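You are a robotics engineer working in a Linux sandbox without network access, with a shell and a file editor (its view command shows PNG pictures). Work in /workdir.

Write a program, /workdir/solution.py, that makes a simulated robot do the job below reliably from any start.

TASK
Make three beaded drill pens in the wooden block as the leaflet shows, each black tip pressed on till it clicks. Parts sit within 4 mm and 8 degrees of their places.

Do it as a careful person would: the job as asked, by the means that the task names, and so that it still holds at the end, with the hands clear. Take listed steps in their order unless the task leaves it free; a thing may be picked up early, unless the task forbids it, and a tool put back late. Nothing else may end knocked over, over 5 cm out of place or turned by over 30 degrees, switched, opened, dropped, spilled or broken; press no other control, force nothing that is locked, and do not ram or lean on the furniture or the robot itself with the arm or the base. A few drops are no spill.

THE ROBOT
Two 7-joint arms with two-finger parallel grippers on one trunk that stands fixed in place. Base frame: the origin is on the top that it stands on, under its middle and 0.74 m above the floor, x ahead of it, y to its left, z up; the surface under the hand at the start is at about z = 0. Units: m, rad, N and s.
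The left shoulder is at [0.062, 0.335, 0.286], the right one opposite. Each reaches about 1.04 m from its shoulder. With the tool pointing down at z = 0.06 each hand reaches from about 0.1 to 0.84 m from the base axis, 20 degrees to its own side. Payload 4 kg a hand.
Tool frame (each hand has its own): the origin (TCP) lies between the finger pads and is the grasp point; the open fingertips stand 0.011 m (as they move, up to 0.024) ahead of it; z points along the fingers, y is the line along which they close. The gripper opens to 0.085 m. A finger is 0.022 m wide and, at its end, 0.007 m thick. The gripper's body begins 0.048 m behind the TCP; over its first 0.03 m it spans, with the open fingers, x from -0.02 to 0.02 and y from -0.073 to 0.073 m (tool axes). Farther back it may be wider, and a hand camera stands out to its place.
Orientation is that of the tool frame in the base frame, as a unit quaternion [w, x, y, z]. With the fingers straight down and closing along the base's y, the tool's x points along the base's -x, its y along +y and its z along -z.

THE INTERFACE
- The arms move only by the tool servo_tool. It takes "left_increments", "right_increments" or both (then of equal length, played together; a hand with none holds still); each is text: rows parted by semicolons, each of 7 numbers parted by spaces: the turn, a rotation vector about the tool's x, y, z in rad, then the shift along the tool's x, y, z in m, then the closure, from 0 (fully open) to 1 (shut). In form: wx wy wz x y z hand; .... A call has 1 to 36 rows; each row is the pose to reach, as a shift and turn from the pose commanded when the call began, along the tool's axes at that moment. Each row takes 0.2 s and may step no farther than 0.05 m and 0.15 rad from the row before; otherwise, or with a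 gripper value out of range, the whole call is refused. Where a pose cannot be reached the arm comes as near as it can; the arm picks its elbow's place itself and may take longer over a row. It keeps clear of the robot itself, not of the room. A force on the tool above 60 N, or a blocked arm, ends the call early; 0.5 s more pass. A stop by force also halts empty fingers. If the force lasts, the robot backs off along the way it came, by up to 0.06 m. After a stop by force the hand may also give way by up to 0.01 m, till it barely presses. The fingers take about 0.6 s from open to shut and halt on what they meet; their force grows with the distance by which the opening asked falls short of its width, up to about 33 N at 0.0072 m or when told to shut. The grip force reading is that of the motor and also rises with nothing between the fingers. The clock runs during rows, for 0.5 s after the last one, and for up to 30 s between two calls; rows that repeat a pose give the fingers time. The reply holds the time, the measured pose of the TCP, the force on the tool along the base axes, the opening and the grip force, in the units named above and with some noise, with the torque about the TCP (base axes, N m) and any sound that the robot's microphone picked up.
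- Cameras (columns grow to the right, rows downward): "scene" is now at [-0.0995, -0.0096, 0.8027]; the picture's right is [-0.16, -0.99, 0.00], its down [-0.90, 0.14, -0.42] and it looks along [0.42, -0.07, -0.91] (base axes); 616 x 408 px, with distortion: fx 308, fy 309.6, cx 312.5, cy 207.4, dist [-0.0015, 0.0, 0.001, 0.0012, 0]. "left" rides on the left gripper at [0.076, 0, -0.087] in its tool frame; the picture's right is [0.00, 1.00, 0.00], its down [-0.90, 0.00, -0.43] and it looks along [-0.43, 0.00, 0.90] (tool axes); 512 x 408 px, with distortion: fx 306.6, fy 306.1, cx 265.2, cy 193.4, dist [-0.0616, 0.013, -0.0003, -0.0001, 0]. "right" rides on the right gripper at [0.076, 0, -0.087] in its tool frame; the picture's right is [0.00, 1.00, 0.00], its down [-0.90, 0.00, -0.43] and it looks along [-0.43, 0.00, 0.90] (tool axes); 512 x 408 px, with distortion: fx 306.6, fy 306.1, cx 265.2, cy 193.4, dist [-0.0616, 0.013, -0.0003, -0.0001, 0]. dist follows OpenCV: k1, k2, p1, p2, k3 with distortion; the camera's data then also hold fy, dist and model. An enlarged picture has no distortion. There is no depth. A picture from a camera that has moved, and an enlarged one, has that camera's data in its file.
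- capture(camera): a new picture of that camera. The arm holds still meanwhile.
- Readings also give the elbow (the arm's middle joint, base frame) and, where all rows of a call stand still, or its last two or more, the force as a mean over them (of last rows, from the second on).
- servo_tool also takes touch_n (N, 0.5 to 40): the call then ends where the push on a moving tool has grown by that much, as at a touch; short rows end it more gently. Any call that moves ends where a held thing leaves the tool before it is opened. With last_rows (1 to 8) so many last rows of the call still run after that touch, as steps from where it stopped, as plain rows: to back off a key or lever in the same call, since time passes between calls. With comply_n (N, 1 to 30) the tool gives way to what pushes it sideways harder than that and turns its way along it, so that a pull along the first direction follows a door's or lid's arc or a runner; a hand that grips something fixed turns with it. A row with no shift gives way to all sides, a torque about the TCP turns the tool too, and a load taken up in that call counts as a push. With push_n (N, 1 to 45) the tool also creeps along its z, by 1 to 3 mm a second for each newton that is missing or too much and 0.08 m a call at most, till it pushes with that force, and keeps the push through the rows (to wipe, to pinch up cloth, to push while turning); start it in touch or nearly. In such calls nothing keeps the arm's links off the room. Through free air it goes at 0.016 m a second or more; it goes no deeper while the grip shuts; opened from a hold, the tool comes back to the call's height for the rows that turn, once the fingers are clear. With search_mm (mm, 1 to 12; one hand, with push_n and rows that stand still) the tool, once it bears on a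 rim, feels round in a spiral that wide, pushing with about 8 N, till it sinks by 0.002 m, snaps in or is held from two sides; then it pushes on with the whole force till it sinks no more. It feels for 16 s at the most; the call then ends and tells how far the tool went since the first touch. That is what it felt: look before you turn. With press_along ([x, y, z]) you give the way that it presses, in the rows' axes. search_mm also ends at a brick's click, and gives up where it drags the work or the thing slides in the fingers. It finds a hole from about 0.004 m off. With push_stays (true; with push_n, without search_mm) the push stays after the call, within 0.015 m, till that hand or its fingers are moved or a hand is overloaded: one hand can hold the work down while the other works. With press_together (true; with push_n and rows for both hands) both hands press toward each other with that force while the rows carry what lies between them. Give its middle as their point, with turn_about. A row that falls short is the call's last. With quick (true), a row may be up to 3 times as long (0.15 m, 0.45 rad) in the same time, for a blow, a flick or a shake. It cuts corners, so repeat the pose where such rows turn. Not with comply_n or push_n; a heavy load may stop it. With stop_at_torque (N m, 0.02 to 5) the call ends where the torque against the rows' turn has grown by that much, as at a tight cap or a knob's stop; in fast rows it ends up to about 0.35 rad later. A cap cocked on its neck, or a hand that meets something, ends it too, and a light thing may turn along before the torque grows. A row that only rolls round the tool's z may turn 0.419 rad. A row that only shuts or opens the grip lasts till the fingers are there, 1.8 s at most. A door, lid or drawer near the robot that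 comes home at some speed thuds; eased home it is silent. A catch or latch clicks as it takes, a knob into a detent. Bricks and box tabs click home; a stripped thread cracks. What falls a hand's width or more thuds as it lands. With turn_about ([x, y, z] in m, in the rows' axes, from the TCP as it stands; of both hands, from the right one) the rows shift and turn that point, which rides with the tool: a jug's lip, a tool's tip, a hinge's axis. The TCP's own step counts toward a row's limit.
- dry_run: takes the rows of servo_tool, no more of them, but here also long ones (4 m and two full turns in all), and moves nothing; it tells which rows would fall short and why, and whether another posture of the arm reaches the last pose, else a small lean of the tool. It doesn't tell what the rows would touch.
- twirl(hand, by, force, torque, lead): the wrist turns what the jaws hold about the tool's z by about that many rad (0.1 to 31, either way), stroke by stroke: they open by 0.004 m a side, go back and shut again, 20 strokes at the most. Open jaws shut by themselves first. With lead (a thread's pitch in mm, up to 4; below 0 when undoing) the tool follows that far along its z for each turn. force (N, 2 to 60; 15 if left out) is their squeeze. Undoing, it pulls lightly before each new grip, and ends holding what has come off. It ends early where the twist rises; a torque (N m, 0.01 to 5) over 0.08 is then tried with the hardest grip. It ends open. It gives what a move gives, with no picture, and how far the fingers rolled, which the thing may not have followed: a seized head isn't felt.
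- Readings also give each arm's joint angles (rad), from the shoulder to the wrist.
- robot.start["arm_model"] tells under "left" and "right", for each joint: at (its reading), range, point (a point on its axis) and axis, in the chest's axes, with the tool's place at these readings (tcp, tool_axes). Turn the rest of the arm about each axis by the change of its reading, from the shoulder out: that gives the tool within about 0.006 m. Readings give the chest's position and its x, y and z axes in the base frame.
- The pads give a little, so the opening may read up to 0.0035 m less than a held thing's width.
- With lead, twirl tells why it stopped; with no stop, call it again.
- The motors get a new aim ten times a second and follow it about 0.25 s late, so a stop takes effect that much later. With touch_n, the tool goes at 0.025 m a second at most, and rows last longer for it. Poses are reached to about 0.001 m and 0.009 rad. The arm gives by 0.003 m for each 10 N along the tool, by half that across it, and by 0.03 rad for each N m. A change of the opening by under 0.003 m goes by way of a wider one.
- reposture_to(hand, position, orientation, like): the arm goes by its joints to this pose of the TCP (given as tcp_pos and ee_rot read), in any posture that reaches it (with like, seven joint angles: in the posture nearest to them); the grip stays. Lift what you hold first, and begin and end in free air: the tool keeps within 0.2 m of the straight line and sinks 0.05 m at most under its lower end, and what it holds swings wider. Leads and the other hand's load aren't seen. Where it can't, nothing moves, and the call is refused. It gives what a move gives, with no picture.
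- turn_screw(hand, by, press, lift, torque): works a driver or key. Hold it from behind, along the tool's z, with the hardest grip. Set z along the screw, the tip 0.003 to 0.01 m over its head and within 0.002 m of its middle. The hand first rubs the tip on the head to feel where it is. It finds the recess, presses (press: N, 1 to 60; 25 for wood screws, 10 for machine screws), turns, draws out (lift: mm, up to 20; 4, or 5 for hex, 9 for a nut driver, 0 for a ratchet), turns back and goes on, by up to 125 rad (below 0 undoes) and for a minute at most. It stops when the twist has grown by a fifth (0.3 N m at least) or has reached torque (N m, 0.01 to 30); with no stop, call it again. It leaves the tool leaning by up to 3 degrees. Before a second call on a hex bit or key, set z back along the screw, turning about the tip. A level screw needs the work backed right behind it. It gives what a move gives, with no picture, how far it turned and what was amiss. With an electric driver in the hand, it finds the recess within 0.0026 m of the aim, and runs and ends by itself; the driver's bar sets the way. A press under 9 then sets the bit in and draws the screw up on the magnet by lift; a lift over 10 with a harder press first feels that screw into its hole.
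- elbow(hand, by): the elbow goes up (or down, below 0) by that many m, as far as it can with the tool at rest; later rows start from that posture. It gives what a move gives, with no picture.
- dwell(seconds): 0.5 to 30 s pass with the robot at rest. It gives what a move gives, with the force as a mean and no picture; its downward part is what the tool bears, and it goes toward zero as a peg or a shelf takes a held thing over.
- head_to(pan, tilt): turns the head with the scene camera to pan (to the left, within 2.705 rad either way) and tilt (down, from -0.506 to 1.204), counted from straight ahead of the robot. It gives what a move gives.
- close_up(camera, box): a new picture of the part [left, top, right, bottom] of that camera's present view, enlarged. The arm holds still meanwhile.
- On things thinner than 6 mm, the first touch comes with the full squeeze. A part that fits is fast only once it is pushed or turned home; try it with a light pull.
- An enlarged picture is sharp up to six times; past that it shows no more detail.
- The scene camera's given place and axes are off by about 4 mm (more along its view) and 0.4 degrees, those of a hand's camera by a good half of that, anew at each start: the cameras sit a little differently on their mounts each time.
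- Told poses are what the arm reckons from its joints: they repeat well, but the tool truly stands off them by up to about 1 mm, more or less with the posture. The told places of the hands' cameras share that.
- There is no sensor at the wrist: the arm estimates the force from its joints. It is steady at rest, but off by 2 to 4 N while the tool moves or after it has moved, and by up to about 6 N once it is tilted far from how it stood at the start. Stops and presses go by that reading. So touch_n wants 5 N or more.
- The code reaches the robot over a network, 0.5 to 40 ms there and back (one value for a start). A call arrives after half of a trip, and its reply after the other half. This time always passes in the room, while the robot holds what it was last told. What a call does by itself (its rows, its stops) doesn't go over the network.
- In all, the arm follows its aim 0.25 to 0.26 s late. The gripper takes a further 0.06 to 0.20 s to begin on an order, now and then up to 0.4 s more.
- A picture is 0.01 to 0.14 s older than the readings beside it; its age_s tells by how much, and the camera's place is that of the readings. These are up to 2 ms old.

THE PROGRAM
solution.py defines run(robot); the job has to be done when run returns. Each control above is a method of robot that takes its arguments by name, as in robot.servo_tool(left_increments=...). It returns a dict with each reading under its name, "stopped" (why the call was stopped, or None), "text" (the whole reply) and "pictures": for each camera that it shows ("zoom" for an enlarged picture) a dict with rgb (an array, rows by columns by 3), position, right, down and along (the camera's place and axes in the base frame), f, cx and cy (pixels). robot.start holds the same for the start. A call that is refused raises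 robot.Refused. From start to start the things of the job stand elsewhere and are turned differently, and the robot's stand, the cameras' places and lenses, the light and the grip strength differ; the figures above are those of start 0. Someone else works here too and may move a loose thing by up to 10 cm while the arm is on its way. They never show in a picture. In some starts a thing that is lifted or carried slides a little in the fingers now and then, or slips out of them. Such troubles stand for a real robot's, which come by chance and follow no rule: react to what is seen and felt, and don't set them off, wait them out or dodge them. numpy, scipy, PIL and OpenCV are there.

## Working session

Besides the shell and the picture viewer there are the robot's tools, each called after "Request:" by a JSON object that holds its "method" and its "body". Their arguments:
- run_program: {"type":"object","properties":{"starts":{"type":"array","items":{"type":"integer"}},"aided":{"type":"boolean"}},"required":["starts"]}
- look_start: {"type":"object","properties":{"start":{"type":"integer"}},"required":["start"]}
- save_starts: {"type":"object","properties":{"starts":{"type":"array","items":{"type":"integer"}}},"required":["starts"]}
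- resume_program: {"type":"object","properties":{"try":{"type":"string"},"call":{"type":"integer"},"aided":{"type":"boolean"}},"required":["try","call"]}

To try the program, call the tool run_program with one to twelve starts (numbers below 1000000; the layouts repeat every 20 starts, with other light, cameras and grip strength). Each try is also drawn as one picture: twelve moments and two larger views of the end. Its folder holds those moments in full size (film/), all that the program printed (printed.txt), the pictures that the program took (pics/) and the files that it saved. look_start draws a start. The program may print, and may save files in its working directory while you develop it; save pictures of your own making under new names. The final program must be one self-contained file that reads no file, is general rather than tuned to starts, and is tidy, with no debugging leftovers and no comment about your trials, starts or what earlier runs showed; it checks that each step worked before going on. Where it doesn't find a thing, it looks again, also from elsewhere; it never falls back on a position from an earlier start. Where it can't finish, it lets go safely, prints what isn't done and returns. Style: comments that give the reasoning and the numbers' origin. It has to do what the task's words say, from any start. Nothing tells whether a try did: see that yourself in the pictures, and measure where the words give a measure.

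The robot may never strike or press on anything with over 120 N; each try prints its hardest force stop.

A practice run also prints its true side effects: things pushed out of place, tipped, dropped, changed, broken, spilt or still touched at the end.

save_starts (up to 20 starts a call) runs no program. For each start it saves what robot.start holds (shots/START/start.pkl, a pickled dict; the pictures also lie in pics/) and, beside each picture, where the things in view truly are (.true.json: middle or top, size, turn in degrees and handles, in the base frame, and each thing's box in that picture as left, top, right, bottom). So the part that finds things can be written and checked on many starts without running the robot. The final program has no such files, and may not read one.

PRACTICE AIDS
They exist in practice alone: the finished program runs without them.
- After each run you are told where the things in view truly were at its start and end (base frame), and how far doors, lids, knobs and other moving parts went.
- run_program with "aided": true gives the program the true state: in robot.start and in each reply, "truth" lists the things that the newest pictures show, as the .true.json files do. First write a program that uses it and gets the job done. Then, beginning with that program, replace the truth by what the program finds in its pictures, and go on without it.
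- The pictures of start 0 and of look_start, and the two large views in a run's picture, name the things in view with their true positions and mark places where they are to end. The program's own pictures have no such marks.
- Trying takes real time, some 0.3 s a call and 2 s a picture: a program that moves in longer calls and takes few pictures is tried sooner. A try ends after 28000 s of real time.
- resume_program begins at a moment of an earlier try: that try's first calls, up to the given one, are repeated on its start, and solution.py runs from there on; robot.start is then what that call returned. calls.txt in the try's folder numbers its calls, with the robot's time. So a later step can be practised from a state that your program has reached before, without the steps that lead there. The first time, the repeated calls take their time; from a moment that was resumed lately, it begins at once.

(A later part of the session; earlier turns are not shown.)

```bash
cd /workdir; cat dev/p5_motion.py
```

```text
# ------------------------------------------------------------------------------------------------
# Moving the arms
# ------------------------------------------------------------------------------------------------

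class Trouble(Exception):
    """A step didn't work. The job lets go of what it holds, looks again and has another try."""


class Hopeless(Trouble):
    """No other try can help."""


# A row may step 0.05 m and 0.15 rad; a call may have 36 rows.
ROW_STEP, ROW_TURN, CALL_ROWS = 0.046, 0.138, 36
# What was planned has to stay possible when the true poses differ from the planned ones by this much.
SLACK = 0.0012
RANDOM = np.random.default_rng(0)
ARM_EXCESS = 0.019      # with their berth, the arm's spheres are so much thicker than its links
# Resting places, their y counted from the block: high enough for the other arm to work below and to
# leave the head's view free. The right one is as far out as the wall beside the table lets it be.
REST = {"left": pose([0.33, 0.55, 0.36], tool_rotation(0)), "right": pose([0.38, -0.455, 0.42], tool_rotation(0))}


def room_at(hand, tools, joints, spheres, solids, enough):
    """The clearance of the hand, and that of the arm, at each of these poses."""
    elbow, wrist, _ = forward(hand, joints)
    return np.array([clearance(placed(spheres, tools), solids, enough),
                     clearance(arm_spheres(hand, elbow, wrist), solids, enough)])


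def arc(hand, start, goal):
    """The tool's path if the joints turn evenly. It goes round the arm's own column and takes the wrist
    the way round that its range allows."""
    ends = inverse(hand, np.array([start, goal]))[0]
    path = forward(hand, np.linspace(*ends, 200))[2]
    distance, angle = gap(path[1:], path[:-1])
    effort = np.concatenate([[0], np.cumsum(np.maximum(distance / ROW_STEP, angle / ROW_TURN))])
    shares = np.interp(np.linspace(0, effort[-1], int(effort[-1]) + 2)[1:], effort, np.linspace(0, 1, 200))
    return forward(hand, ends[0] + shares[:, None] * (ends[1] - ends[0]))[2]


def lifted(hand, tool, height, spheres, solids):
    """The pose raised to this height, or as far toward it as the arm can go. If the other arm hangs over
    the hand, it backs away from that arm as it rises."""
    rises, best = np.linspace(0, max(height - tool[2, 3], 0), 12), tool
    away = unit((tool[:3, 3] - SHOULDER[other(hand)]) * [1, 1, 0])
    for slant in (0, 0.3, 0.6, 1) if rises[-1] else ():
        poses = shifted(tool, np.outer(rises, Z + slant * away))
        room = clearance(placed(spheres, poses), solids)
        free = room > min(room[0], 0.001) - SLACK + np.minimum(0.15 * slant * rises, 0.012)
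        top = poses[max(np.logical_and.accumulate(free & (inverse(hand, poses)[1] > -0.05)).sum() - 1, 0)]
        best = top if top[2, 3] > best[2, 3] else best
        if free.all():
            break
    return best


def route(hand, start, goal, spheres, solids, least=0.3):
    """Rows that go up, across and down, at the lowest height that leaves room. The arm follows late and so
    cuts corners: the middle of a long way should have 18 mm more than its ends. None if no height leaves
    the least share of that."""
    best = None
    for height in (0, 0.07, 0.10, 0.14, 0.18, 0.22, 0.27, 0.33, 0.40):
        first, last = (lifted(hand, end, height, spheres, solids) for end in (start, goal))
        across = arc(hand, first, last)
        corners = [start, first, *across, last, goal]
        legs = [straight(a, b, 0.014) for a, b in zip(corners, corners[1:])]
        fine = np.concatenate(legs)
        away = np.minimum(gap(fine, start)[0], np.linalg.norm((fine - goal)[:, :2, 3], axis=-1))
        by_hand, by_arm = room_at(hand, fine, inverse(hand, fine)[0], spheres, solids, 0.02) + SLACK
        share = min((by_hand / (0.0005 + np.minimum(0.2 * away, 0.018)))[len(legs[0]):].min(),
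                    1 + by_arm.min() / ARM_EXCESS)
        if share > least:
            up, down = (list(straight(a, b, 0.035)) * bool(gap(a, b)[0]) for a, b in ((start, first), (last, goal)))
            best, least = np.array([*up, *across, *down]), share + 0.1
        if share > 1:
            break
    return best


def joint_route(hand, start, goal, spheres, solids):
    """Postures from start to goal between which the joints may turn evenly; None if none are found. If the
    direct way is barred, postures drawn at random are linked to each end, till one of them links to both."""
    def room(course):
        by_hand, by_arm = room_at(hand, forward(hand, course)[2], course, spheres, solids, 0.012)
        return np.minimum(by_hand, by_arm + ARM_EXCESS)

    def free(a, b):
        """The arm's model errs by 5 mm or so. Twice that is kept, but for less near an end that has less."""
        course = np.linspace(a, b, int(np.abs(b - a).max() / 0.02) + 2)
        wanted = (at_ends - SLACK + 0.03 * np.abs(course[:, None] - ends).max(-1)).min(-1)
        return np.all(room(course) > np.minimum(wanted, 0.010))

    ends, trees = np.array([start, goal]), ([[start]], [[goal]])
    at_ends = room(ends)
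    if free(start, goal):
        return ends
    for spread in np.linspace(0.1, 0.6, 500):
        via = start + RANDOM.random() * (goal - start) + spread * RANDOM.standard_normal(7) * [1, 0.5, 0, 1, 1, 1, 2]
        if np.all(np.abs(via) < JOINT_LIMIT - JOINT_SPARE) and min(via[3], via[5]) > 0.4:
            nearest = [min(tree, key=lambda way: np.abs(way[-1] - via).max()) for tree in trees]
            links = [(tree, way) for tree, way in zip(trees, nearest) if free(way[-1], via)]
            if len(links) == 2:
                return np.array([*nearest[0], via, *nearest[1][::-1]])
            for tree, way in links:
                tree.append(way + [via])
    return None


class Arms:
    """The robot's readings, and moves that keep clear of the bench."""

    def __init__(self, robot):
        self.robot, self.reply, self.bench = robot, robot.start, None
        self.asked = {hand: FULL_OPENING for hand in HANDS}
        self.rest_poses = {hand: self.tool(hand) for hand in HANDS}
        self.load = None        # the part that is held,
        self.holder = None      # the hand that holds it,
        self.hold = None        # and its pose in that tool's frame
        self.clicks = 0

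    def call(self, control, **arguments):
        try:
            reply = getattr(self.robot, control)(**arguments)
        except self.robot.Refused as refusal:
            raise Trouble(f"{control} was refused: {refusal}") from None
        self.clicks += any(word in str(reply.get("heard")) for word in ("snap", "click"))
        if "left_tcp_pos" in reply:
            self.reply = reply
        return reply

    def tool(self, hand):
        w, x, y, z = self.reply[hand + "_ee_rot"]
        return pose(self.reply[hand + "_tcp_pos"], Rotation.from_quat([x, y, z, w]).as_matrix())

    def joints(self, hand):
        return np.array(self.reply[hand + "_joint angles"])

    def opening(self, hand):
        return self.reply[hand + "_gripper_width"]

    def grips(self, hand):
        """Whether something keeps the fingers from shutting as far as they were asked to."""
        return self.opening(hand) > max(self.asked[hand], 0) + 0.0015

    def force(self, hand):
        return np.array(self.reply[hand + "_wrist_force"])

    def rows(self, hand, path):
        steps = np.linalg.inv(self.tool(hand)) @ path
        closure = np.clip(1 - self.asked[hand] / FULL_OPENING, 0, 1)
        table = np.column_stack([Rotation.from_matrix(steps[:, :3, :3]).as_rotvec(), steps[:, :3, 3],
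                                 np.full(len(steps), closure)])
        return {hand + "_increments": ";".join(" ".join(f"{v:.5f}" for v in row) for row in table)}

    def play(self, hand, path, **options):
        """Run through the poses; tell why the robot stopped early, if it did."""
        for piece in np.array_split(path, -(-len(path) // CALL_ROWS)) if len(path) else ():
            if gap(self.tool(hand), piece[0])[0] > 0.0495 or gap(self.tool(hand), piece[0])[1] > 0.1485:
                return "the arm fell short"
            reply = self.call("servo_tool", **self.rows(hand, piece), **options)
            if reply["stopped"]:
                return reply["stopped"]
        return None

    def line(self, hand, goal, step=0.02, **options):
        return self.play(hand, straight(self.tool(hand), goal, step), **options)

    def settle(self, hand, goal):
        """A long move ends up to 2 mm short. A short one makes that up, and brings the arm to rest."""
        for _ in range(3):
            self.line(hand, goal)
            distance, angle = gap(self.tool(hand), goal)
            if distance < 0.0003 and angle < 0.005:
                break

    def set_opening(self, hand, opening):
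        """One row that only works the fingers lasts till they are there."""
        self.asked[hand] = opening
        self.call("servo_tool", **{hand + "_increments":
                                   f"0 0 0 0 0 0 {np.clip(1 - opening / FULL_OPENING, 0, 1):.4f}"})

    def holds(self, hand):
        return self.load is not None and self.holder == hand

    def load_frame(self):
        return self.tool(self.holder) @ self.hold

    def obstacles(self, hand, without=None, resting=False):
        """All that this arm must not touch; the other arm as it stands, or as it will rest."""
        idle, solids = other(hand), TRUNK + (self.bench.solids(without) if self.bench else [])
        if self.holds(idle):
            solids += self.load.shape.solids(self.load_frame())
        elif resting and not self.rests(idle):
            return solids + arm_solids(idle, inverse(idle, self.rest_poses[idle])[0])
        return solids + arm_solids(idle, self.joints(idle), self.opening(idle))

    def outline(self, hand):
        if self.holds(hand):
            return np.vstack([hand_spheres(self.opening(hand)), self.load.shape.spheres(self.hold)])
        return hand_spheres(self.asked[hand])

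    def has_way(self, hand, goal, opening):
        """Whether the empty hand has a plain way there, from where it is or from its resting place."""
        spheres, solids = hand_spheres(opening), self.obstacles(hand, resting=True)
        return any(route(hand, start, goal, spheres, solids) is not None
                   for start in (self.tool(hand), self.rest_poses[hand]))

    def suits_rows(self, hand, path):
        """Rows are quick, but let the elbow wander. Tell whether it stays near its place and clear of
        things along this path, and whether the robot agrees that every row can be reached."""
        course = follow(hand, self.joints(hand), path)
        elbows, wrists, _ = forward(hand, course)
        return (np.linalg.norm(elbows[-1] - forward(hand, inverse(hand, path[-1])[0])[0]) < 0.10
                and np.all(np.abs(course) < JOINT_LIMIT - 0.02)
                and clearance(arm_spheres(hand, elbows, wrists), self.obstacles(hand)).min() > 0
                and "fall short" not in self.call(
                    "dry_run", **self.rows(hand, path[::-1][::-(-len(path) // CALL_ROWS)][::-1]))["text"])

    def reposture(self, hand, goal):
        """Go there by the joints, which also rights the elbow; tell why the robot stopped, if it did. It turns
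        them evenly only while the tool stays near the straight line, so the way is cut into short hops."""
        way = joint_route(hand, self.joints(hand), inverse(hand, goal)[0], self.outline(hand), self.obstacles(hand))
        if way is None:
            return "there is no free way"
        for a, b in zip(way, way[1:]):
            for joints in np.linspace(a, b, int(np.abs(b - a).max() / 0.8) + 2)[1:]:
                tool = forward(hand, joints)[2]
                reply = self.call("reposture_to", hand=hand, position=tool[:3, 3].tolist(), like=joints.tolist(),
                                  orientation=Rotation.from_matrix(tool[:3, :3]).as_quat()[[3, 0, 1, 2]].tolist())
                if reply["stopped"]:
                    return reply["stopped"]
        return None

    def travel(self, hand, goal):
        """Move through free air: by rows if there is a roomy way that suits them, else up, across by the
        joints, and down."""
        spheres, solids = self.outline(hand), self.obstacles(hand)
        path = route(hand, self.tool(hand), goal, spheres, solids, 0.6)
        if path is not None and self.suits_rows(hand, path):
            stopped = self.play(hand, path)
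        else:
            first, last = (lifted(hand, end, 0.22, spheres, solids) for end in (self.tool(hand), goal))
            stopped = self.line(hand, first, 0.035) or self.reposture(hand, last) or self.line(hand, goal, 0.035)
        distance, angle = gap(self.tool(hand), goal)
        if stopped or distance > 0.01 or angle > 0.05:
            raise Trouble(f"the {hand} arm didn't arrive: {stopped or 'it fell short'}")

    def rests(self, hand):
        return gap(self.tool(hand), self.rest_poses[hand])[0] < 0.02

    def rest(self, hand):
        if not self.rests(hand):
            self.travel(hand, self.rest_poses[hand])

    def rest_both(self):
        """The higher hand first: it may stand in the other's way."""
        for hand in sorted(HANDS, key=lambda hand: -self.tool(hand)[2, 3]):
            self.rest(hand)

    def bring(self, hand, goal, opening):
        """Take an empty hand there. The other arm rests meanwhile, unless it holds a part up to be seen."""
        if not self.holds(other(hand)):
            self.rest(other(hand))
        self.asked[hand] = opening
        self.travel(hand, goal)
        if abs(self.opening(hand) - opening) > 0.0015:
            self.set_opening(hand, opening)
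        self.settle(hand, goal)
```

```bash
cd /workdir; cat dev/p6_plan.py; cat dev/q_trace.py
```

```text
# ------------------------------------------------------------------------------------------------
# Choosing a hand, a hold and a way to put the part down. Costs are in rough units of risk.
# ------------------------------------------------------------------------------------------------

FINGER_GAP = 0.0045     # between each open pad and the part; camera and arm together err by about 1 mm
RELEASE_GAP = 0.0035    # the same when it is let go
TIGHT = 8.5             # a plan of this cost holds by a pad's corner and has hardly a millimetre of room
SLIDE = 0.032           # how far a part is drawn out of a corner
STANDOFF = 0.045        # from this far back the camera sees the part well ahead of the fingertips


@dataclass
class Goal:
    """Poses to choose from for a held part: its seat on a pen, or spots to set it down for a better hold."""
    shape: Shape
    spots: np.ndarray
    pen: int = None
    fall: float = 0         # it is let go so much higher than usual

    def __post_init__(self):
        # Each spot stands for all the turns, and for both ends, that are as good.
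        step = self.shape.period if self.shape.period and self.pen is not None else np.radians(15)
        turns = pose(rotation=turn(Z, np.arange(0, 2 * np.pi - 1e-6, step)))
        if self.shape.reversible:
            turns = np.concatenate([turns, turns @ pose(rotation=turn(X, np.pi))])
        self.spots = (np.reshape(self.spots, (-1, 1, 4, 4)) @ turns).reshape(-1, 4, 4)

    @property
    def rise(self):
        """How far above the spot the part is brought first: high enough to see what it goes onto."""
        if self.pen is None:
            return 0.03
        top = BLOCK_TOP if self.shape is BARREL else ROD_TOP
        return top + 0.010 + self.shape.radius - self.shape.foot - self.spots[0, 2, 3]

    @property
    def mouth(self):
        """Where the close fit begins: the hole in the block, the top of the barrel's body, or the rod's."""
        height = BLOCK_TOP if self.shape is BARREL else BODY_TOP if self.shape is GRIP else ROD_TOP
        return np.append(self.spots[0, :2, 3], height)

    @property
    def entry(self):
        """How far above its seat the part is then. A barrel's nib and cone go in first."""
        return self.mouth[2] - self.shape.foot - self.spots[0, 2, 3] - 0.0143 * (self.shape is BARREL)

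    def tools(self, hold, slack=0):
        """The tool poses that put a part there that is held in this way. At a pen the hand's camera has to
        see the part from the side, and a tip has to be pressed along the fingers."""
        tools, give = self.spots @ np.linalg.inv(hold), 50 * slack
        tilts = tilt_of(tools) - give
        if self.pen is None:
            return tools[(tilts < np.radians(58)) & (np.abs(tools[:, 2, 1]) < 0.4 + give)]
        sight = tools[:, 2, :3] @ unit(0.02 * Z - CAMERA_AT)
        seen = (sight > -0.945 - give / 3) & (sight < 0.1 + give) | (self.shape is BARREL)
        return tools[seen & (tilts < np.radians(20 if self.shape is TIP else 92))]


@dataclass
class Plan:
    hand: str
    pick: np.ndarray        # the tool's pose when the fingers shut
    width: float            # of what they shut on
    opening: float          # before that
    goal: Goal
    cost: float
    lever: np.ndarray = ()  # poses that pry the part loose before it is lifted


def tilt_of(tools):
    return np.arccos(np.clip(-tools[..., 2, 2], -1, 1))


def standoff(tools, by=STANDOFF):
    return shifted(tools, -by * tools[..., :3, 2])


def within_pad(across, back):
    """How far inside a pad's rounded outline a point lies that is so far behind the fingertips."""
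    beyond = np.stack([np.abs(across) - 0.0066, 0.0044 - back], -1)
    return 0.0044 - np.linalg.norm(np.maximum(beyond, 0), axis=-1) - np.minimum(beyond.max(-1), 0)


def holds(part, stretch):
    """Tool poses that take the part by its sides, and their costs. The spin is that of the closing line
    about the part's axis, the slant that of the fingers against the axis. Holds are of one kind if the
    part then sits alike in the hand; the slant is a kind's first number."""
    shape, (width, low, high) = part.shape, stretch
    spins, slants = np.radians(grid((0, 360, 7.5 if shape.period else 10), (-180, 180, 15 if part.upright else 5)))
    rotations = part.frame[:3, :3] @ tool_rotation(spins, slants)
    rolls = np.arcsin(np.abs(rotations[:, 2, 1]).clip(max=1))
    phases = np.abs(wrap(spins + np.pi / 2 - shape.period / 2, shape.period)) / shape.period if shape.period else 0 * spins
    costs = 2 * rolls + 2 * tilt_of(rotations)
    if shape.kind == "bead":        # it would turn in the fingers till they have two flats
        costs += 3 * phases
    keep = (tilt_of(rotations) < np.radians(56)) & (rolls < np.radians(23))
    rotations, slants, phases, costs = rotations[keep], slants[keep], phases[keep], costs[keep]

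    # Where the middle of the part's stretch lies on the pads, and how much of the stretch they then touch.
    across, back = (values[:, None] for values in grid((-0.008, 0.009, 0.002), (-0.004, 0.011, 0.0015)))
    length = high - low
    along = np.linspace(-0.5, 0.5, 15)[:, None, None] * length
    axis = part.axis @ rotations
    inside = within_pad(across + along * axis[:, 0], back - along * axis[:, 2])
    touched = np.clip(inside / 0.002, 0, 1).mean(0) * length / min(length, 0.012)
    costs = costs + 3 * np.maximum(1 - touched, 0) + 400 * np.maximum(0.006 - inside.max(0), 0) + 60 * np.abs(across)
    place, way = np.nonzero((touched > 0.5) & (inside.max(0) > 0.0025))
    on_pad = np.column_stack([across, 0 * across, fingertips(width) - back])[place]
    middle = part.position + (low + high) / 2 * part.axis
    tools = pose(middle - np.einsum("nij,nj->ni", rotations[way], on_pad), rotations[way])
    return tools, costs[place, way], np.column_stack([slants[way], phases[way].round(2), place])


def pose_costs(hand, stages, solids, slack=0):
    """The cost of each of many ways to work, given as stages of tool poses and the hand's spheres there;
    infinite where one is out of reach or touches something. Also the joints at the first stage."""
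    solved = [inverse(hand, tools) for tools, _ in stages]
    spare = np.min([spare for _, spare in solved], axis=0)
    room = np.where(spare > -30 * slack, 0.004, -1.0)
    for (tools, spheres), (joints, _) in zip(stages, solved):
        alive = room > -slack
        room[alive] = np.minimum(room[alive], room_at(hand, tools[alive], joints[alive], spheres, solids, 0.004).min(0))
    costs = 2.5 * (1 - room / 0.004) ** 2 + 4 * np.maximum(0.2 - spare, 0)
    return np.where(room > -slack, costs, np.inf), solved[0][0]


def pick_costs(hand, part, tools, width, solids, finger_gap):
    shut, opened = hand_spheres(width), hand_spheres(width + 2 * finger_gap)
    line_of_sight = np.linspace([0, 0, STANDOFF + 0.02], CAMERA_AT, 24)[2:-8]
    looking = np.vstack([opened, np.column_stack([line_of_sight, np.zeros((len(line_of_sight), 2))])])
    thicker = [solid for solid in part.shape.solids(part.frame) if solid.half[0] > width / 2 + 0.002]
    return pose_costs(hand, [
        (tools, shut), (tools, opened), (standoff(tools, 0.012), opened), (standoff(tools, 0.026), opened),
        (standoff(tools), looking), (shifted(tools, 0.04 * Z), opened)], solids + thicker)


def placings(hand, goal, hold, width, solids, slack=0):
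    """The tool poses for putting down a part that is held in this way, with their costs and joints."""
    tools, shut, opened = goal.tools(hold, slack), hand_spheres(width), hand_spheres(width + 2 * RELEASE_GAP)
    costs, joints = pose_costs(
        hand, [(standoff(shifted(tools, goal.fall * Z), back), opened) for back in (0, 0.02, STANDOFF)] +
        [(shifted(tools, up * Z), shut) for up in np.linspace(goal.fall, goal.rise, 4)], solids, slack)
    return tools, costs + 1.5 * tilt_of(tools), joints


def within_reach(hand, tools, bounds, solids):
    """The holds that are worth a closer test, the cheapest first. Those of one rotation lie within 12 mm
    of each other, so one of them tells whether the arm and the bulk of the hand have room."""
    order = np.argsort(bounds)[:np.isfinite(bounds).sum()]
    _, first, alike = np.unique(tools[order, :3, :3].reshape(-1, 9) @ np.sqrt(np.arange(2, 11)),
                                return_index=True, return_inverse=True)
    spheres, samples = hand_spheres(0.02), tools[order[first]]
    joints, spare = inverse(hand, samples)
    room = room_at(hand, samples, joints, spheres[spheres[:, 3] > 0.02], solids, 0).min(0)
    return order[((spare > -0.05) & (room > -0.012))[alike]]


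def best_plan(arms, part, stretch, goal, hands=HANDS, finger_gap=FINGER_GAP, inertia=0.25):
    """The cheapest hold that also lets the part be brought to its goal, or None. Holds are tried in the
    order of the least that they can cost, so the search can stop soon after the first that works."""
    (tools, own_costs, kinds), width = holds(part, stretch), stretch[0]
    in_hand, bounds = np.linalg.inv(tools) @ part.frame, own_costs.copy()
    for slant, first in zip(*np.unique(kinds[:, 0], return_index=True)):
        bounds[kinds[:, 0] == slant] += 1.5 * tilt_of(goal.tools(in_hand[first])).min(initial=np.inf)
    if goal.pen is not None and part.shape is not BARREL:       # the rod must stay clear of the palm
        rod = in_hand[:, :3, 3] - np.sign(in_hand[:, 2:3, 2]) * in_hand[:, :3, 2] * (ROD_TOP - goal.spots[0, 2, 3])
        bounds[(rod[:, 2] < -0.044) & (np.abs(rod[:, 0]) < 0.025)] = np.inf
    solids = {hand: arms.obstacles(hand, part, resting=True) for hand in hands}
    queues = {hand: within_reach(hand, tools, bounds, solids[hand]) for hand in hands}
    best, onward, failures = Plan(None, None, width, width + 2 * finger_gap, goal, 100), {}, Counter()
    while True:
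        options = []
        for hand, queue in queues.items():
            hopeless = [slant for (whose, slant), count in failures.items() if whose == hand and count > 12]
            batch, queues[hand] = np.split(
                queue[(bounds[queue] < best.cost - 1) & ~np.isin(kinds[queue, 0], hopeless)], [400])
            costs, joints = pick_costs(hand, part, tools[batch], width, solids[hand], finger_gap)
            costs += inertia * np.abs(joints - inverse(hand, arms.tool(hand))[0]).max(-1) + 0.4 * arms.rests(hand)
            options += zip(costs + bounds[batch], costs + own_costs[batch], [hand] * len(batch), batch, joints)
        if not options:
            return best if best.hand else None
        for bound, cost, hand, i, joints in sorted(options, key=lambda option: option[0]):
            if bound > best.cost - 0.3:
                break
            if failures[hand, kinds[i, 0]] > 12:
                continue
            kind = (hand, *kinds[i])
            if kind not in onward:
                onward[kind] = placings(hand, goal, in_hand[i], width, solids[hand])
                failures[hand, kinds[i, 0]] += not np.isfinite(onward[kind][1]).any()
            places, costs, joints_there = onward[kind]
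            costs = cost + costs + 0.25 * np.abs(joints_there - joints).max(-1)
            if costs.min(initial=np.inf) < best.cost - 0.2:
                laden = np.vstack([hand_spheres(width), part.shape.spheres(in_hand[i])])
                above = shifted(places[costs.argmin()], goal.rise * Z)
                if (arms.has_way(hand, standoff(tools[i]), best.opening)
                        and route(hand, shifted(tools[i], 0.04 * Z), above, laden, solids[hand]) is not None):
                    best = replace(best, hand=hand, pick=tools[i], cost=costs.min())
                else:
                    failures[hand, kinds[i, 0]] += 3


def first_plan(arms, part, goals, **options):
    """The plan for the first of the goals that has one, and by the first stretch that has one."""
    plans = (best_plan(arms, part, stretch, goal, **options) for goal in goals for stretch in part.shape.stretches)
    return next(filter(None, plans), None)


def free_places(bench, part):
    """A few places on the board to set a part down: roomy ones, and of those the ones near the block."""
    x, y = grid((-0.07, 0.135, 0.02), (-0.36, 0.37, 0.02))
    points = apply(bench.frame, np.column_stack([x, y, 0 * x + BOARD_TOP]))
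    in_the_way = [solid for solid in bench.solids(part) + TRUNK if solid.frame[2, 3] > BOARD_TOP]
    room = np.min([solid.distance(points + 0.006 * Z) for solid in in_the_way], axis=0)
    merit, places = np.minimum(room, 0.06) - 0.05 * np.hypot(x - 0.06, y), []
    for i in np.argsort(-merit):
        if room[i] > 0.025 and all(np.linalg.norm(points[i] - place) > 0.1 for place in places):
            places.append(points[i])
    return places[:3]


def standing_spots(bench, part):
    return [pose(place - part.shape.foot * Z) for place in free_places(bench, part)] if part.shape is not BARREL else []


def lying_spots(bench, part):
    if part.shape is BARREL:
        return [way for way in bench.frame @ RACK
                if all(gap(way, known.frame)[0] > 0.045 for known in bench.loose if known is not part)]
    return [pose(place + part.shape.width / 2 * Z, turn(Z, bearing) @ frame_along(X, Z))
            for place in free_places(bench, part)[:2]
            for bearing in np.arange(0, np.pi if part.shape.reversible else 6.2, np.pi / 4)]


def onward_goals(bench, part, pen):
    """Where a part may go next if it can be tipped up on the way: onto its pen, or else to stand. A short
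    part that is tipped up has a corner of the pads below it, so it has to slip down the last few mm."""
    shape, spots = part.shape, standing_spots(bench, part)
    tipped = not part.upright and shape.length < 0.03
    goals = [Goal(shape, bench.seat(pen, shape), pen, 0.004 * (tipped and shape is not TIP))]
    return goals + [Goal(shape, spots, fall=0.0065 * tipped)] if spots and not part.upright else goals


def prying_plan(arms, part):
    """A part that stands askew on one of the board's pins is jammed: a straight pull would lift the board.
    Tipped 40 degrees over the far edge of its foot it comes free; the pads face that way, so that it
    can't swing between them. Then it is set down elsewhere. None if the part isn't jammed."""
    shape, foot = part.shape, part.position * [1, 1, 0]
    off = min(foot - apply(arms.bench.frame, PINS), key=np.linalg.norm)
    if not part.upright or not 0.003 < np.linalg.norm(off) < shape.radius:
        return None
    opening, goal = shape.width + 2 * FINGER_GAP, Goal(shape, standing_spots(arms.bench, part))
    shares, plans = np.linspace(0, 1, 21), []
    for skew, side in zip(*grid((-0.8, 0.9, 0.4), (-np.pi / 2, 2, np.pi))):
        bearing = np.arctan2(off[1], off[0]) + skew
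        axes = turn(Z, bearing)
        edge = foot + BOARD_TOP * Z + shape.radius * axes[:, 0]
        # The edge rises by 3 mm meanwhile, which keeps the outer finger off the board.
        lever = pose(edge + np.outer(shares, 0.003 * Z), turn(axes[:, 1], 0.7 * shares)) @ pose(
            foot - edge + (BOARD_TOP + 0.0045 + fingertips(shape.width)) * Z, tool_rotation(bearing + side))
        for hand in HANDS:
            solids = [solid for solid in arms.obstacles(hand, part, resting=True) if solid.top > 0.016]
            cost = (pose_costs(hand, [(lever, hand_spheres(opening))], solids)[0].max() + 5 * abs(skew)
                    + 0.4 * gap(arms.tool(hand), lever[0])[1] + 0.4 * arms.rests(hand))
            plans.append(Plan(hand, lever[0], shape.width, opening, goal, cost, lever[1:]))
    return next((plan for plan in sorted(plans, key=lambda plan: plan.cost)
                 if plan.cost < np.inf and arms.has_way(plan.hand, standoff(plan.pick), opening)), None)


def plan_for(arms, part, pen, **options):
    """The plan that gets the part onto the pen, by way of another resting place if that is safer; or None."""
    bench = arms.bench
    direct = prying_plan(arms, part) or first_plan(arms, part, onward_goals(bench, part, pen), **options)
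    if direct and (direct.cost < TIGHT or len(direct.lever)):
        return direct
    frame, rated = part.frame, []
    for part.frame in (standing_spots if part.upright else lying_spots)(bench, part):
        plan = first_plan(arms, part, onward_goals(bench, part, pen))
        rated += [(plan.cost, part.frame)] if plan and plan.cost < (direct.cost - 2 if direct else np.inf) else []
    part.frame = frame
    spots = [spot for cost, spot in rated if cost < min(cost for cost, _ in rated) + 1]
    detour = first_plan(arms, part, [Goal(part.shape, spots)], **options) if spots else None
    return min(filter(None, (direct, detour)), key=lambda plan: plan.cost, default=None)


def slide_for(arms, part):
    """A way to get a part out of a corner where no finger fits beside it: the open fingers come down
    astride it, as low as its surroundings let them, and move along their closing line. One pushes, and
    the other keeps it from rolling off. Gives hand, tool pose, opening and shift; or None."""
    bench, points = arms.bench, apply(part.frame, part.shape.corners)
    floor, top = points[:, 2].min(), points[:, 2].max()
    beside = [solid for solid in bench.solids(part) + TRUNK if solid.top > floor + 0.004]
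    options = []
    for bearing in np.arange(0, 6.2, np.pi / 12):
        axes = turn(Z, bearing)
        track = part.position * [1, 1, 0] + (floor + 0.005) * Z + np.outer(np.linspace(0, SLIDE, 7), axes[:, 1])
        room = np.min([solid.distance(track) for solid in beside], axis=0)
        low, high = (points @ axes).min(0), (points @ axes).max(0)
        opening = high[1] - low[1] + 2 * FINGER_GAP
        on_pin, frees = room[0] < 0.004, room.min() >= room[0] and room[-1] > min(room[0] + 0.0075, 0.05)
        falls = floor > BOARD_TOP / 2 and not bench.over(BOARD, track[-1], -0.012)
        if on_pin or falls or not frees or opening > FULL_OPENING:
            continue
        sides, tilts, heights = grid((0, 4, np.pi), (-0.75, 0.8, 0.25), (floor + 0.002, top - 0.0025, 0.001))
        rotations = tool_rotation(bearing + sides, tilts)
        # The lowest corner of the pads goes to that height, over the part's middle.
        corners = np.column_stack([0.0066 * np.sign(-rotations[:, 2, 0]).round(), 0 * tilts,
                                   0 * tilts + fingertips(opening) - 0.0044])
        middle = axes @ (low + high) / 2 * [1, 1, 0] + np.outer(heights + 0.0044, Z)
        tools = pose(middle - np.einsum("nij,nj->ni", rotations, corners), rotations)
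        stages = [(standoff(shifted(tools, share * SLIDE * axes[:, 1]), back), hand_spheres(opening))
                  for share in (0, 0.5, 1) for back in (0, STANDOFF)]
        for hand in HANDS:
            costs = (pose_costs(hand, stages, arms.obstacles(hand, part, resting=True))[0] + 2 * np.abs(tilts)
                     + 600 * (heights - floor) - 400 * min(room[-1], 0.06))
            options.append((costs.min(), hand, tools[costs.argmin()], opening, SLIDE * axes[:, 1]))
    return next(((hand, tool, opening, shift)
                 for cost, hand, tool, opening, shift in sorted(options, key=lambda option: option[0])
                 if cost < np.inf and arms.has_way(hand, standoff(tool), opening)), None)


def viewpoints(arms, point, distance, hands=HANDS, across=np.zeros(3)):
    """Hands and tool poses, the handiest first, that have the camera look at the point from this far;
    if a direction is given, then across it rather than along it."""
    rotations = tool_rotation(*grid((0, 6.2, np.pi / 12), (-0.45, 0.7, 0.225)))
    rotations = rotations[rotations[:, 2] @ CAMERA_LOOKS < -0.6]
    tools = pose(point - rotations @ (CAMERA_AT + distance * CAMERA_LOOKS), rotations)
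    options = []
    for hand in hands:
        solids = arms.obstacles(hand, resting=True)
        costs, joints = pose_costs(hand, [(tools, hand_spheres(0.03) + [0, 0, 0, 0, 0.008])], solids)
        costs += 2 * tilt_of(tools) + 0.4 * np.abs(joints - inverse(hand, arms.tool(hand))[0]).max(-1)
        costs += 5 * np.abs(rotations @ CAMERA_LOOKS @ across)
        free = np.flatnonzero(np.isfinite(costs))
        if len(free):
            beside = [solid for solid in solids if solid.distance(point) > 0.005]
            free = free[~hidden(apply(tools[free], [CAMERA_AT])[:, 0], point, beside)]
        options += [(costs[i] + 0.5 * arms.rests(hand), hand, tools[i]) for i in free]
    return [option[1:] for option in sorted(options, key=lambda option: option[0])]


# ---- development tracer (never part of the final program) ----
import sys as _sys, time as _time, pickle as _pickle, os as _os, traceback as _tb
from PIL import Image as _Image
np.set_printoptions(precision=1, suppress=True, linewidth=200)
_T = dict(f=None, n=0, job=None, fits=[], truth=None)
def _log(*a):
    j = _T['job']; print('%6.1f' % (j.arms.reply.get('clock', 0) if j else 0), *a, file=_T['f'], flush=True)
def _mname(m):
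    for s, n in ((BARREL, 'barrel'), (GRIP, 'grip'), (TALL_BEAD, 'tall'), (WIDE_BEAD, 'wide'), (TIP, 'tip')):
        if m is s.model: return n
    return 'board' if m is BOARD_MODEL else 'bench' if m is BENCH_MODEL else 'block' if m is BLOCK_MODEL else 'other'
_best_fit = best_fit
def best_fit(fits, views, blurs, cover=(), draws=300):
    fit = _best_fit(fits, views, blurs, cover, draws)
    fr = _sys._getframe(1); names = []
    while fr and len(names) < 5: names.append(fr.f_code.co_name); fr = fr.f_back
    if 'sightings' not in names and 'notice' not in names and not (names[0] == 'polished' and fit.score < _sys._getframe(1).f_locals['fit'].score + 0.02):
        who = [n for n in names if n not in ('judged', 'identify', 'refit', 'polished')][0]; v = views[-1]; im = v.rgb.copy()
        p, _, w = fit.model.seen(fit.frame, v, cover)
        for u in v.project(p): cv2.circle(im, (int(round(u[0])), int(round(u[1]))), 1, (0, 255, 0), -1)
        _T['n'] += 1; _Image.fromarray(im).save('f%03d_%s.jpg' % (_T['n'], who), quality=90)
        o = fit.mean * fit.spread
        _log('   fit#%d %s %s n=%d score %.2f' % (_T['n'], who, _mname(fit.model), len(fits), fit.score), 'mm', o[:3] * 1000, 'deg', np.degrees(o[3:]))
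        j = _T['job']
        if _T.get('keep') and len(views) == 1:
            _T['fits'].append(dict(n=_T['n'], who=who, png=cv2.imencode('.png', v.rgb)[1], cam=(v.told, v.frame, v.focal, v.centre, v.distortion), shape=_mname(fit.model), guess=fit.guess, frame=fit.frame, score=fit.score,
                hand=j.hand, tool=j.hand and j.arms.tool(j.hand), opening=j.hand and j.arms.opening(j.hand), hold=j.arms.hold, load=j.arms.load and j.arms.load.colour, bench=j.bench and j.bench.frame,
                pens=j.bench and [[(q.colour, q.frame) for q in pen] for pen in j.bench.pens], truth=_T['truth']))
    return fit
_call = Arms.call
def _traced_call(self, control, **a):
    r = _call(self, control, **a); _T['truth'] = r.get('truth', _T['truth']); _T['calls'] = _T.get('calls', 0) + 1
    h = a.get('hand') or ('left' if 'left_increments' in a else 'right')
    extra = [l for l in r['text'].split('\n') if any(k in l.lower() for k in ('heard',))]
    if control in ('servo_tool', 'reposture_to'): _T.setdefault('moves', []).append(dict(n=_T['calls'], control=control, hand=h, args=a, text=r['text'][:300], load=self.load and self.load.colour, hold=self.hold, **{k: r[k] for k in r if k.startswith(('left_', 'right_', 'clock'))}))
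    short = [k for k in r if 'out of reach' in k or 'fall short' in k]
    extra += [str(r[k])[:110] for k in short]
    if r.get('stopped') or extra or ('touch_n' in a and np.abs(self.force(h)).max() > 5) or (control == 'reposture_to' and (np.abs(self.joints(h) - a['like']).max() > 0.15 or np.abs(self.force(h)).max() > 7)):
        _log('   call', _T['calls'], control, h[0], {k: v for k, v in a.items() if k.endswith('_n')}, 'stop:', r.get('stopped'), 'z %.1f' % (self.tool(h)[2, 3] * 1000), 'F', self.force(h), 'w %.1f' % (self.opening(h) * 1000), *extra)
    return r
Arms.call = _traced_call
def _wrap(owner, name, show):
    f = getattr(owner, name) if isinstance(owner, type) else globals()[name]
    def g(*a, **k):
        t = _time.process_time()
        try: r = f(*a, **k)
        except Trouble as e:
            if not getattr(e, 'told', 0): _log('!! TROUBLE in', name, '-', e, '(call %d)' % _T['calls']); e.told = 1
            raise
        s = show(r, *a)
        if s is not None: _log(name, s, '[%.0fs cpu]' % (_time.process_time() - t) if _time.process_time() - t > 2 else '')
        return r
    setattr(owner, name, g) if isinstance(owner, type) else globals().__setitem__(name, g)
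def _p(p): return '%s%s%s:%.2f' % (p.colour[:3], (p.position * 1000).round().astype(int).tolist(), '' if p.upright else 'L', p.score)
def _pl(pl): return pl and '%s cost %.1f tilt %.0f w%.0f %s' % (pl.hand, pl.cost, np.degrees(tilt_of(pl.pick)), pl.width * 1000, 'LAY' if pl.goal.pen is None else '')
_wrap(None, 'plan_for', lambda r, a, p, pen: '%s -> %s' % (_p(p), _pl(r)))
_wrap(None, 'notice', lambda r, v, b, k: (' '.join(_p(p) for p in b.loose) + ' ?? ' + ' '.join(_p(p) for p in b.doubts[:12])).replace(', ', ','))
_wrap(None, 'joint_route', lambda r, h, *a: '%s %s' % (h, r is not None and len(r)))
_wrap(None, 'camera_correction', lambda r, *a: '%.2f %s' % (r[1], r[0][:3, 3] * 1000))
_wrap(Scout, 'inspect', lambda r, s, h, p: _T.setdefault('seen', []).append((r, p.colour, p.frame)) or '%s %s%s' % (r, _p(p), '' if p.upright else ' slope %.0f' % np.degrees(np.arcsin(p.axis[2]))))
_wrap(Scout, 'look_on_pen', lambda r, s, c, p, seat: r and 'rise %.1f yaw %.1f' % ((p.position[2] - seat[2, 3]) * 1000, np.degrees(gap(p.frame, seat)[1])) or 'None')
_wrap(Job, 'press', lambda r, j, *a: '%s F %s z %.1f' % (r, j.arms.force(j.hand), j.arms.tool(j.hand)[2, 3] * 1000))
_wrap(Scout, 'look_at', lambda r, s, p, *a: '%s %s' % (r, p * 1000))
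_wrap(Job, 'correct', lambda r, *a: '%s' % r)
_wrap(Job, 'slide', lambda r, j, p: '%s %s' % (r, _p(p)))
_wrap(Job, 'reach_for', lambda r, *a: _pl(r[1]))
_wrap(Job, 'grasp', lambda r, j, *a: 'w %.1f N %.0f' % (j.arms.opening(j.hand) * 1000, j.arms.reply[j.hand + '_grip_force']))
_wrap(Job, 'carry', lambda r, j, *a: 'tilt %.0f' % np.degrees(tilt_of(j.arms.tool(j.hand))))
_wrap(Job, 'lower', lambda r, *a: 'short %.1f' % (r * 1000))
_wrap(Job, 'add', lambda r, j, pen, c: '===== pen %d %s %s (call %d)' % (pen, c, c in [p.colour for p in j.bench.pens[pen]], _T['calls']))
for _n in ('pick_up', 'put_on_pen', 'set_down', 'let_go', 'make_pens'): _wrap(Job, _n, lambda *a: None)
_init = Job.__init__
def _traced_init(self, robot): _init(self, robot); _T['job'] = self
Job.__init__ = _traced_init
_run = run
def run(robot):
    _T['f'] = open('trace.txt', 'w'); _T['keep'] = True; t = _time.time()
    try: _run(robot)
    except Exception: _log(_tb.format_exc()); print(_tb.format_exc()[-700:])
    finally:
        _log('END real %.0f' % (_time.time() - t)); _pickle.dump(_T['fits'], open('fits.pkl', 'wb')); _pickle.dump(_T.get('moves'), open('moves.pkl', 'wb'))
```

```bash
cd /workdir; ls; ls -d tries/* 2>/dev/null | tail -30; cat dev/lg.py; cat dev/sum.py; cat dev/mont.py
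```

```text
__pycache__
dev
pics
runs
shots
solution.py
start0
# helpers for logs that experiment runs saved
import pickle,glob,json,time,sys
for f in sorted(glob.glob('/workdir/dev/p[0-8]*.py')): exec(open(f).read())
from PIL import Image
np.set_printoptions(precision=3, suppress=True, linewidth=170)
def log(r): return pickle.load(open((glob.glob(f'/workdir/runs/{r}/log.pkl') or sorted(glob.glob(f'/workdir/runs/{r}*/log.pkl')))[-1],'rb'))
def sheet(ims,cols=3,w=512,out='/tmp/a.png',tags=None):
    h=max(int(w*im.shape[0]/im.shape[1]) for im in ims); rows=-(-len(ims)//cols); W=np.zeros((rows*h,cols*w,3),np.uint8)
    for i,im in enumerate(ims):
        if im.ndim==2: im=np.dstack([im]*3)
        im=cv2.resize(np.ascontiguousarray(im).astype(np.uint8),(w,int(w*im.shape[0]/im.shape[1])),interpolation=cv2.INTER_AREA if w<im.shape[1] else cv2.INTER_CUBIC)
        if tags: cv2.putText(im,str(tags[i]),(3,13),0,0.45,(255,0,0),1)
        W[i//cols*h:i//cols*h+im.shape[0],i%cols*w:i%cols*w+w]=im
    Image.fromarray(W).save(out)
def overlay(view,items,cover=(),im=None,col=(0,255,0)):
    im=view.rgb.copy() if im is None else im
    for m,f in items:
        p,_,w=m.seen(f,view,cover)
        for u in view.project(p): cv2.circle(im,(int(round(u[0])),int(round(u[1]))),1,col,-1)
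    return im
STARTS=(1,2,3,4,5,7,8,12,13,18)
CAL=pickle.load(open('/workdir/dev/cal.pkl','rb'))
def fits_of(run): return {f['n']:f for f in pickle.load(open(glob.glob(f'/workdir/runs/{run}/fits.pkl')[0],'rb'))}
def view_of(f):
    told,frame,focal,centre,dist=f['cam']
    v=View(dict(rgb=cv2.imdecode(f['png'],1),right=told[:3,0],down=told[:3,1],along=told[:3,2],position=told[:3,3],f=focal[0],fy=focal[1],cx=centre[0],cy=centre[1],dist=dist)); v.frame=frame; return v
def pic(path):
    d=json.load(open(path[:-4]+'.json')); d['rgb']=np.array(Image.open(path).convert('RGB')); return d
# brief of a batch: python dev/sum.py RUNPREFIX
import sys,glob,re
for d in sorted(glob.glob('/workdir/runs/%s_*'%sys.argv[1]),key=lambda d:int(d.split('start')[-1])):
    try: L=open(d+'/trace.txt').read().split('\n')
    except FileNotFoundError: print(d,'no trace'); continue
    adds=[l for l in L if '=====' in l]; ok=sum('True' in l for l in adds)
    N=[int(m.group(1)) for l in L for m in [re.search(r'grasp w \S+ N (\d+)',l)] if m]
    print('##',d.split('/')[-1],'added',ok,L[-2].strip(),'grip',N and max(N),'LAY',sum('reach_for' in l and 'LAY' in l for l in L),'looks',sum(' look_at ' in l for l in L)-1)
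    for l in L:
        m=re.search(r'look_on_pen rise (\S+) yaw (\S+)',l); s=re.search(r'lower short (\S+)',l); f=re.search(r'(measure_hold|measure_pen|look_on_pen) (\S+) n=(\d+) score (\S+)',l)
        if ('!!' in l or 'Error' in l or 'inspect False' in l or ('heard' in l and 'snap' not in l) or 'press False' in l or 'look_on_pen None' in l or (m and (abs(float(m.group(1)))>2 or abs(float(m.group(2)))>5))
            or (s and float(s.group(1))>5.5) or (f and (float(f.group(4))<0.42 or int(f.group(3))>1)) or ('stop: ' in l and 'stop: None' not in l and 'touch_n' not in l)): print('  ',l.strip()[:150])
import sys,glob
from PIL import Image, ImageDraw
def mont(files,cols=3,w=512,out='/tmp/a.png'):
    ims=[Image.open(f).convert('RGB') for f in files]
    h=int(w*0.8)
    W=Image.new('RGB',(w*cols,h*((len(ims)+cols-1)//cols)))
    for i,(im,f) in enumerate(zip(ims,files)):
        s=min(w/im.width,h/im.height); im=im.resize((int(im.width*s),int(im.height*s)),Image.LANCZOS)
        ImageDraw.Draw(im).text((3,3),f.split('/')[-1][:-4],fill=(255,0,0))
        W.paste(im,((i%cols)*w,(i//cols)*h))
    W.save(out)
if __name__=='__main__':
    run=sorted(glob.glob('/workdir/runs/%s*'%sys.argv[1]))[-1]
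    cols=int(sys.argv[2]); w=int(sys.argv[3])
    fs=[]
    for a in sys.argv[4:]:
        if a=='all': fs+=sorted(glob.glob(run+'/pics/*.png'))[3:]
        elif '-' in a and a[0].isdigit():
            lo,hi=map(int,a.split('-')); fs+=[f for f in sorted(glob.glob(run+'/pics/*.png'),key=lambda f:int(f.split('/')[-1].split('_')[0])) if lo<=int(f.split('/')[-1].split('_')[0])<=hi]
        elif a.isdigit(): fs+=sorted(glob.glob(run+'/pics/%03d_*.png'%int(a)))
        else: fs+=sorted(glob.glob(run+'/'+a))
    mont(fs,cols,w)
```

```bash
cd /workdir; ls -d runs/03*; head -60 runs/031*start51/trace.txt | cut -c1-260; ls runs/031*start51/ | head -50
```

```text
runs/030_start39
runs/030_start49
runs/030_start50
runs/030_start52
runs/030_start57
runs/030_start62
runs/030_start63
runs/030_start64
runs/030_start66
runs/030_start73
runs/030_start75
runs/030_start78
runs/031_start41
runs/031_start47
runs/031_start48
runs/031_start51
runs/031_start56
runs/031_start59
runs/031_start72
runs/031_start82
runs/031_start84
runs/031_start86
runs/031_start93
runs/031_start95
   0.0    fit#1 find_block bench n=8 score 0.59 mm [3.2 7.3 0. ] deg [-0.   0.  -0.4]
   0.0    fit#2 find_leaflet other n=8 score 0.49 mm [ 2.1 -0.7 -0. ] deg [-0.  -0.1 -4.9]
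  12.0 camera_correction 0.74 [-0.2  1.8 -3.7] 
  12.0 camera_correction 0.62 [-1.5  0.7  0.2] 
  18.7 look_at right [297.2  43.4  49. ] 
  18.7    fit#3 measure_bench bench n=9 score 0.58 mm [15.4  1.9 -0.6] deg [0. 0. 0.]
  23.3    fit#4 survey bench n=1 score 0.74 mm [-2.6 -2.6 -4.3] deg [0.1 0.5 0.2]
  23.3 notice lil[244,368,26]:0.69 lil[390,129,26]:0.60 bla[329,-111,21]:0.59 sil[287,206,33]L:0.57 lil[94,120,17]:0.56 bla[298,-245,21]:0.55 bla[320,-369,12]:0.54 sil[288,265,34]L:0.50 sil[289,326,33]L:0.48 red[453,-145,16]:0.44 pin[309,-335,15]:0.44 ora[403,
  23.3 plan_for sil[287, 206, 33]L:0.57 -> right cost 3.7 tilt 15 w3  
  58.9    fit#5 inspect barrel n=1 score 0.38 mm [-0.7 -0.9 -0.1] deg [ 0.  -0.   0.3]
  58.9    fit#6 inspect barrel n=1 score 0.25 mm [-5.5 -0.7 -0.2] deg [ 0.  -0.   0.1]
  58.9    fit#7 inspect barrel n=24 score 0.35 mm [ 0.3  1.2 -8.6] deg [-13.9  -0.8  -0. ]
  58.9    fit#8 inspect barrel n=24 score 0.39 mm [  0.9  -1.  -20.6] deg [ 0.9 -1.8  2.1]
  58.9    fit#9 inspect barrel n=24 score 0.40 mm [ -0.6  -1.  -19.8] deg [0.9 6.5 0. ]
  58.9 notice lil[244,368,26]:0.69 lil[390,129,26]:0.60 bla[329,-111,21]:0.59 lil[94,120,17]:0.56 bla[298,-245,21]:0.55 bla[320,-369,12]:0.54 sil[287,264,33]L:0.49 red[453,-145,16]:0.44 pin[309,-335,15]:0.44 ora[403,-344,15]:0.42 pur[467,-29,16]:0.42 gre[413,-
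  58.9 inspect False sil[287, 206, 33]L:0.57 slope 0 [26s cpu]
  58.9 plan_for sil[286, 205, 33]L:0.33 -> right cost 2.9 tilt 15 w3  
  87.9    fit#10 inspect barrel n=1 score 0.39 mm [-0.7 -1.2 -0. ] deg [0.  0.  0.5]
  87.9    fit#11 inspect barrel n=1 score 0.29 mm [-3.4 -1.  -0.2] deg [0. 0. 0.]
  87.9    fit#12 inspect barrel n=24 score 0.42 mm [ -0.6  -0.4 -23. ] deg [ 1.4 -0.   0. ]
  87.9    fit#13 inspect barrel n=24 score 0.40 mm [ -0.5  -1.3 -21.5] deg [-13.3  -3.2   1.6]
  87.9    fit#14 inspect barrel n=24 score 0.43 mm [ -0.5  -0.1 -21.1] deg [ 1.   6.5 -0. ]
  87.9 notice lil[244,368,26]:0.69 lil[390,129,26]:0.60 bla[329,-111,21]:0.59 lil[94,120,17]:0.56 bla[298,-245,21]:0.55 bla[320,-369,12]:0.54 sil[286,264,33]L:0.46 red[453,-145,16]:0.44 pin[309,-335,15]:0.44 ora[403,-344,15]:0.42 pur[467,-29,16]:0.42 gre[413,-
  87.9 inspect False sil[286, 205, 33]L:0.33 slope 0 [30s cpu]
  87.9 plan_for sil[286, 264, 33]L:0.46 -> right cost 3.3 tilt 10 w3  
 121.2    fit#15 inspect barrel n=1 score 0.35 mm [-1.5 -1.3 -0. ] deg [ 0.  -0.   0.5]
 121.2    fit#16 inspect barrel n=1 score 0.29 mm [-5.3 -1.1 -0.1] deg [ 0. -0.  0.]
 121.2    fit#17 inspect barrel n=24 score 0.35 mm [ -0.6   0.7 -19.3] deg [16.6 -0.2 -0. ]
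 121.2    fit#18 inspect barrel n=24 score 0.33 mm [  0.5   0.  -17.3] deg [16.5 -0.7 -0.6]
 121.2    fit#19 inspect barrel n=24 score 0.36 mm [  0.1  -0.3 -20.2] deg [-13.2   7.4   0. ]
 121.2 notice lil[244,368,26]:0.69 sil[286,324,33]L:0.61 lil[390,129,26]:0.60 bla[329,-111,21]:0.59 lil[94,120,17]:0.56 bla[298,-245,21]:0.55 bla[320,-369,12]:0.54 red[453,-145,16]:0.44 pin[309,-335,15]:0.44 ora[403,-344,15]:0.42 pur[467,-29,16]:0.42 gre[413,-
 121.2 inspect False sil[286, 264, 33]L:0.46 slope 0 [7s cpu]
 121.2 plan_for sil[286, 205, 34]L:0.38 -> right cost 2.9 tilt 15 w3  
 131.4    fit#20 inspect barrel n=1 score 0.38 mm [-0.5 -1.4 -0.1] deg [ 0.  -0.   0.5]
 131.4    fit#21 inspect barrel n=1 score 0.28 mm [-2.3 -1.1 -0.1] deg [0.  0.  0.1]
 131.4    fit#22 inspect barrel n=24 score 0.42 mm [ -0.9   0.6 -21.8] deg [15.7 -2.  -0. ]
 131.4    fit#23 inspect barrel n=24 score 0.39 mm [  1.3   0.6 -22.8] deg [16.2 -2.9 -2.3]
 131.4    fit#24 inspect barrel n=24 score 0.43 mm [  0.5  -0.4 -21.4] deg [1.  5.8 0. ]
 131.4 notice lil[244,368,26]:0.69 lil[390,129,26]:0.60 bla[329,-111,21]:0.59 lil[94,120,17]:0.56 bla[298,-245,21]:0.55 bla[320,-369,12]:0.54 red[453,-145,16]:0.44 pin[309,-335,15]:0.44 ora[403,-344,15]:0.42 pur[467,-29,16]:0.42 gre[413,-11,16]:0.42 blu[396,-9
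 131.4 inspect False sil[286, 205, 34]L:0.38 slope 0 [23s cpu]
 131.4 plan_for sil[286, 264, 33]L:0.33 -> right cost 3.3 tilt 10 w3  
 158.2    fit#25 inspect barrel n=1 score 0.27 mm [-1.1 -0.8 -0.2] deg [-0.   0.   0.2]
 158.2    fit#26 inspect barrel n=1 score 0.38 mm [ 0.1 -0.7  0. ] deg [-0.  0. -0.]
 158.2    fit#27 inspect barrel n=1 score 0.27 mm [-4.9 -1.2 -0.1] deg [ 0.  -0.  -0.2]
 158.2    fit#28 inspect barrel n=24 score 0.38 mm [ 0.3 -4.6  7.8] deg [-0.2  2.8 -0. ]
 158.2    fit#29 inspect barrel n=1 score 0.42 mm [-0.8 -0.1  0.2] deg [ 1.4  0.5 -0. ]
 158.2    fit#30 inspect barrel n=24 score 0.38 mm [ -0.    0.6 -16.1] deg [-13.   -1.5   1.7]
 158.2    fit#31 inspect barrel n=24 score 0.44 mm [-0.1  1.5  8.9] deg [-13.5   6.5  -0. ]
 158.2 inspect True sil[281, 289, 16]L:1.00 slope -0 
 158.2 plan_for sil[281, 289, 16]L:1.00 -> None [5s cpu]
 158.2 slide False sil[281, 289, 16]L:1.00 
 158.2 plan_for sil[281, 289, 16]L:1.00 -> None [6s cpu]
 158.2 !! TROUBLE in reach_for - there is no room to take hold of the silver barrel (call 57)
 179.3    fit#32 survey block n=1 score 0.78 mm [-0.1  0.1 -0. ] deg [ 0.  0. -0.]
 179.3    fit#33 survey board n=2 score 0.74 mm [-0.  -0.2 -0. ] deg [0. 0. 0.]
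 179.3 notice sil[281,289,16]L:1.00 lil[244,368,26]:0.69 lil[94,120,17]:0.60 lil[390,129,26]:0.59 bla[298,-245,21]:0.57 bla[320,-369,12]:0.56 bla[329,-111,21]:0.54 sil[288,326,33]L:0.53 red[453,-145,16]:0.45 blu[396,-99,16]:0.43 pur[467,-29,16]:0.43 gre[413,-1
 179.3 plan_for sil[281, 289, 16]L:1.00 -> None [4s cpu]
 179.3 plan_for sil[288, 265, 33]L:0.39 -> right cost 3.8 tilt 10 w3  
 209.0    fit#34 inspect barrel n=1 score 0.34 mm [-1.  -1.2 -0.1] deg [-0.   0.   0.2]
 209.0    fit#35 inspect barrel n=1 score 0.28 mm [-7.1 -1.1  0. ] deg [ 0.  0. -0.]
calls.txt
f001_find_block.jpg
f002_find_leaflet.jpg
f003_measure_bench.jpg
f004_survey.jpg
f005_inspect.jpg
f006_inspect.jpg
f007_inspect.jpg
f008_inspect.jpg
f009_inspect.jpg
f010_inspect.jpg
f011_inspect.jpg
f012_inspect.jpg
f013_inspect.jpg
f014_inspect.jpg
f015_inspect.jpg
f016_inspect.jpg
f017_inspect.jpg
f018_inspect.jpg
f019_inspect.jpg
f020_inspect.jpg
f021_inspect.jpg
f022_inspect.jpg
f023_inspect.jpg
f024_inspect.jpg
f025_inspect.jpg
f026_inspect.jpg
f027_inspect.jpg
f028_inspect.jpg
f029_inspect.jpg
f030_inspect.jpg
f031_inspect.jpg
f032_survey.jpg
f033_survey.jpg
f034_inspect.jpg
f035_inspect.jpg
f036_inspect.jpg
f037_inspect.jpg
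f038_inspect.jpg
f039_inspect.jpg
f040_inspect.jpg
f041_inspect.jpg
f042_inspect.jpg
f043_inspect.jpg
f044_inspect.jpg
f045_inspect.jpg
f046_inspect.jpg
f047_inspect.jpg
f048_inspect.jpg
f049_measure_hold.jpg
```

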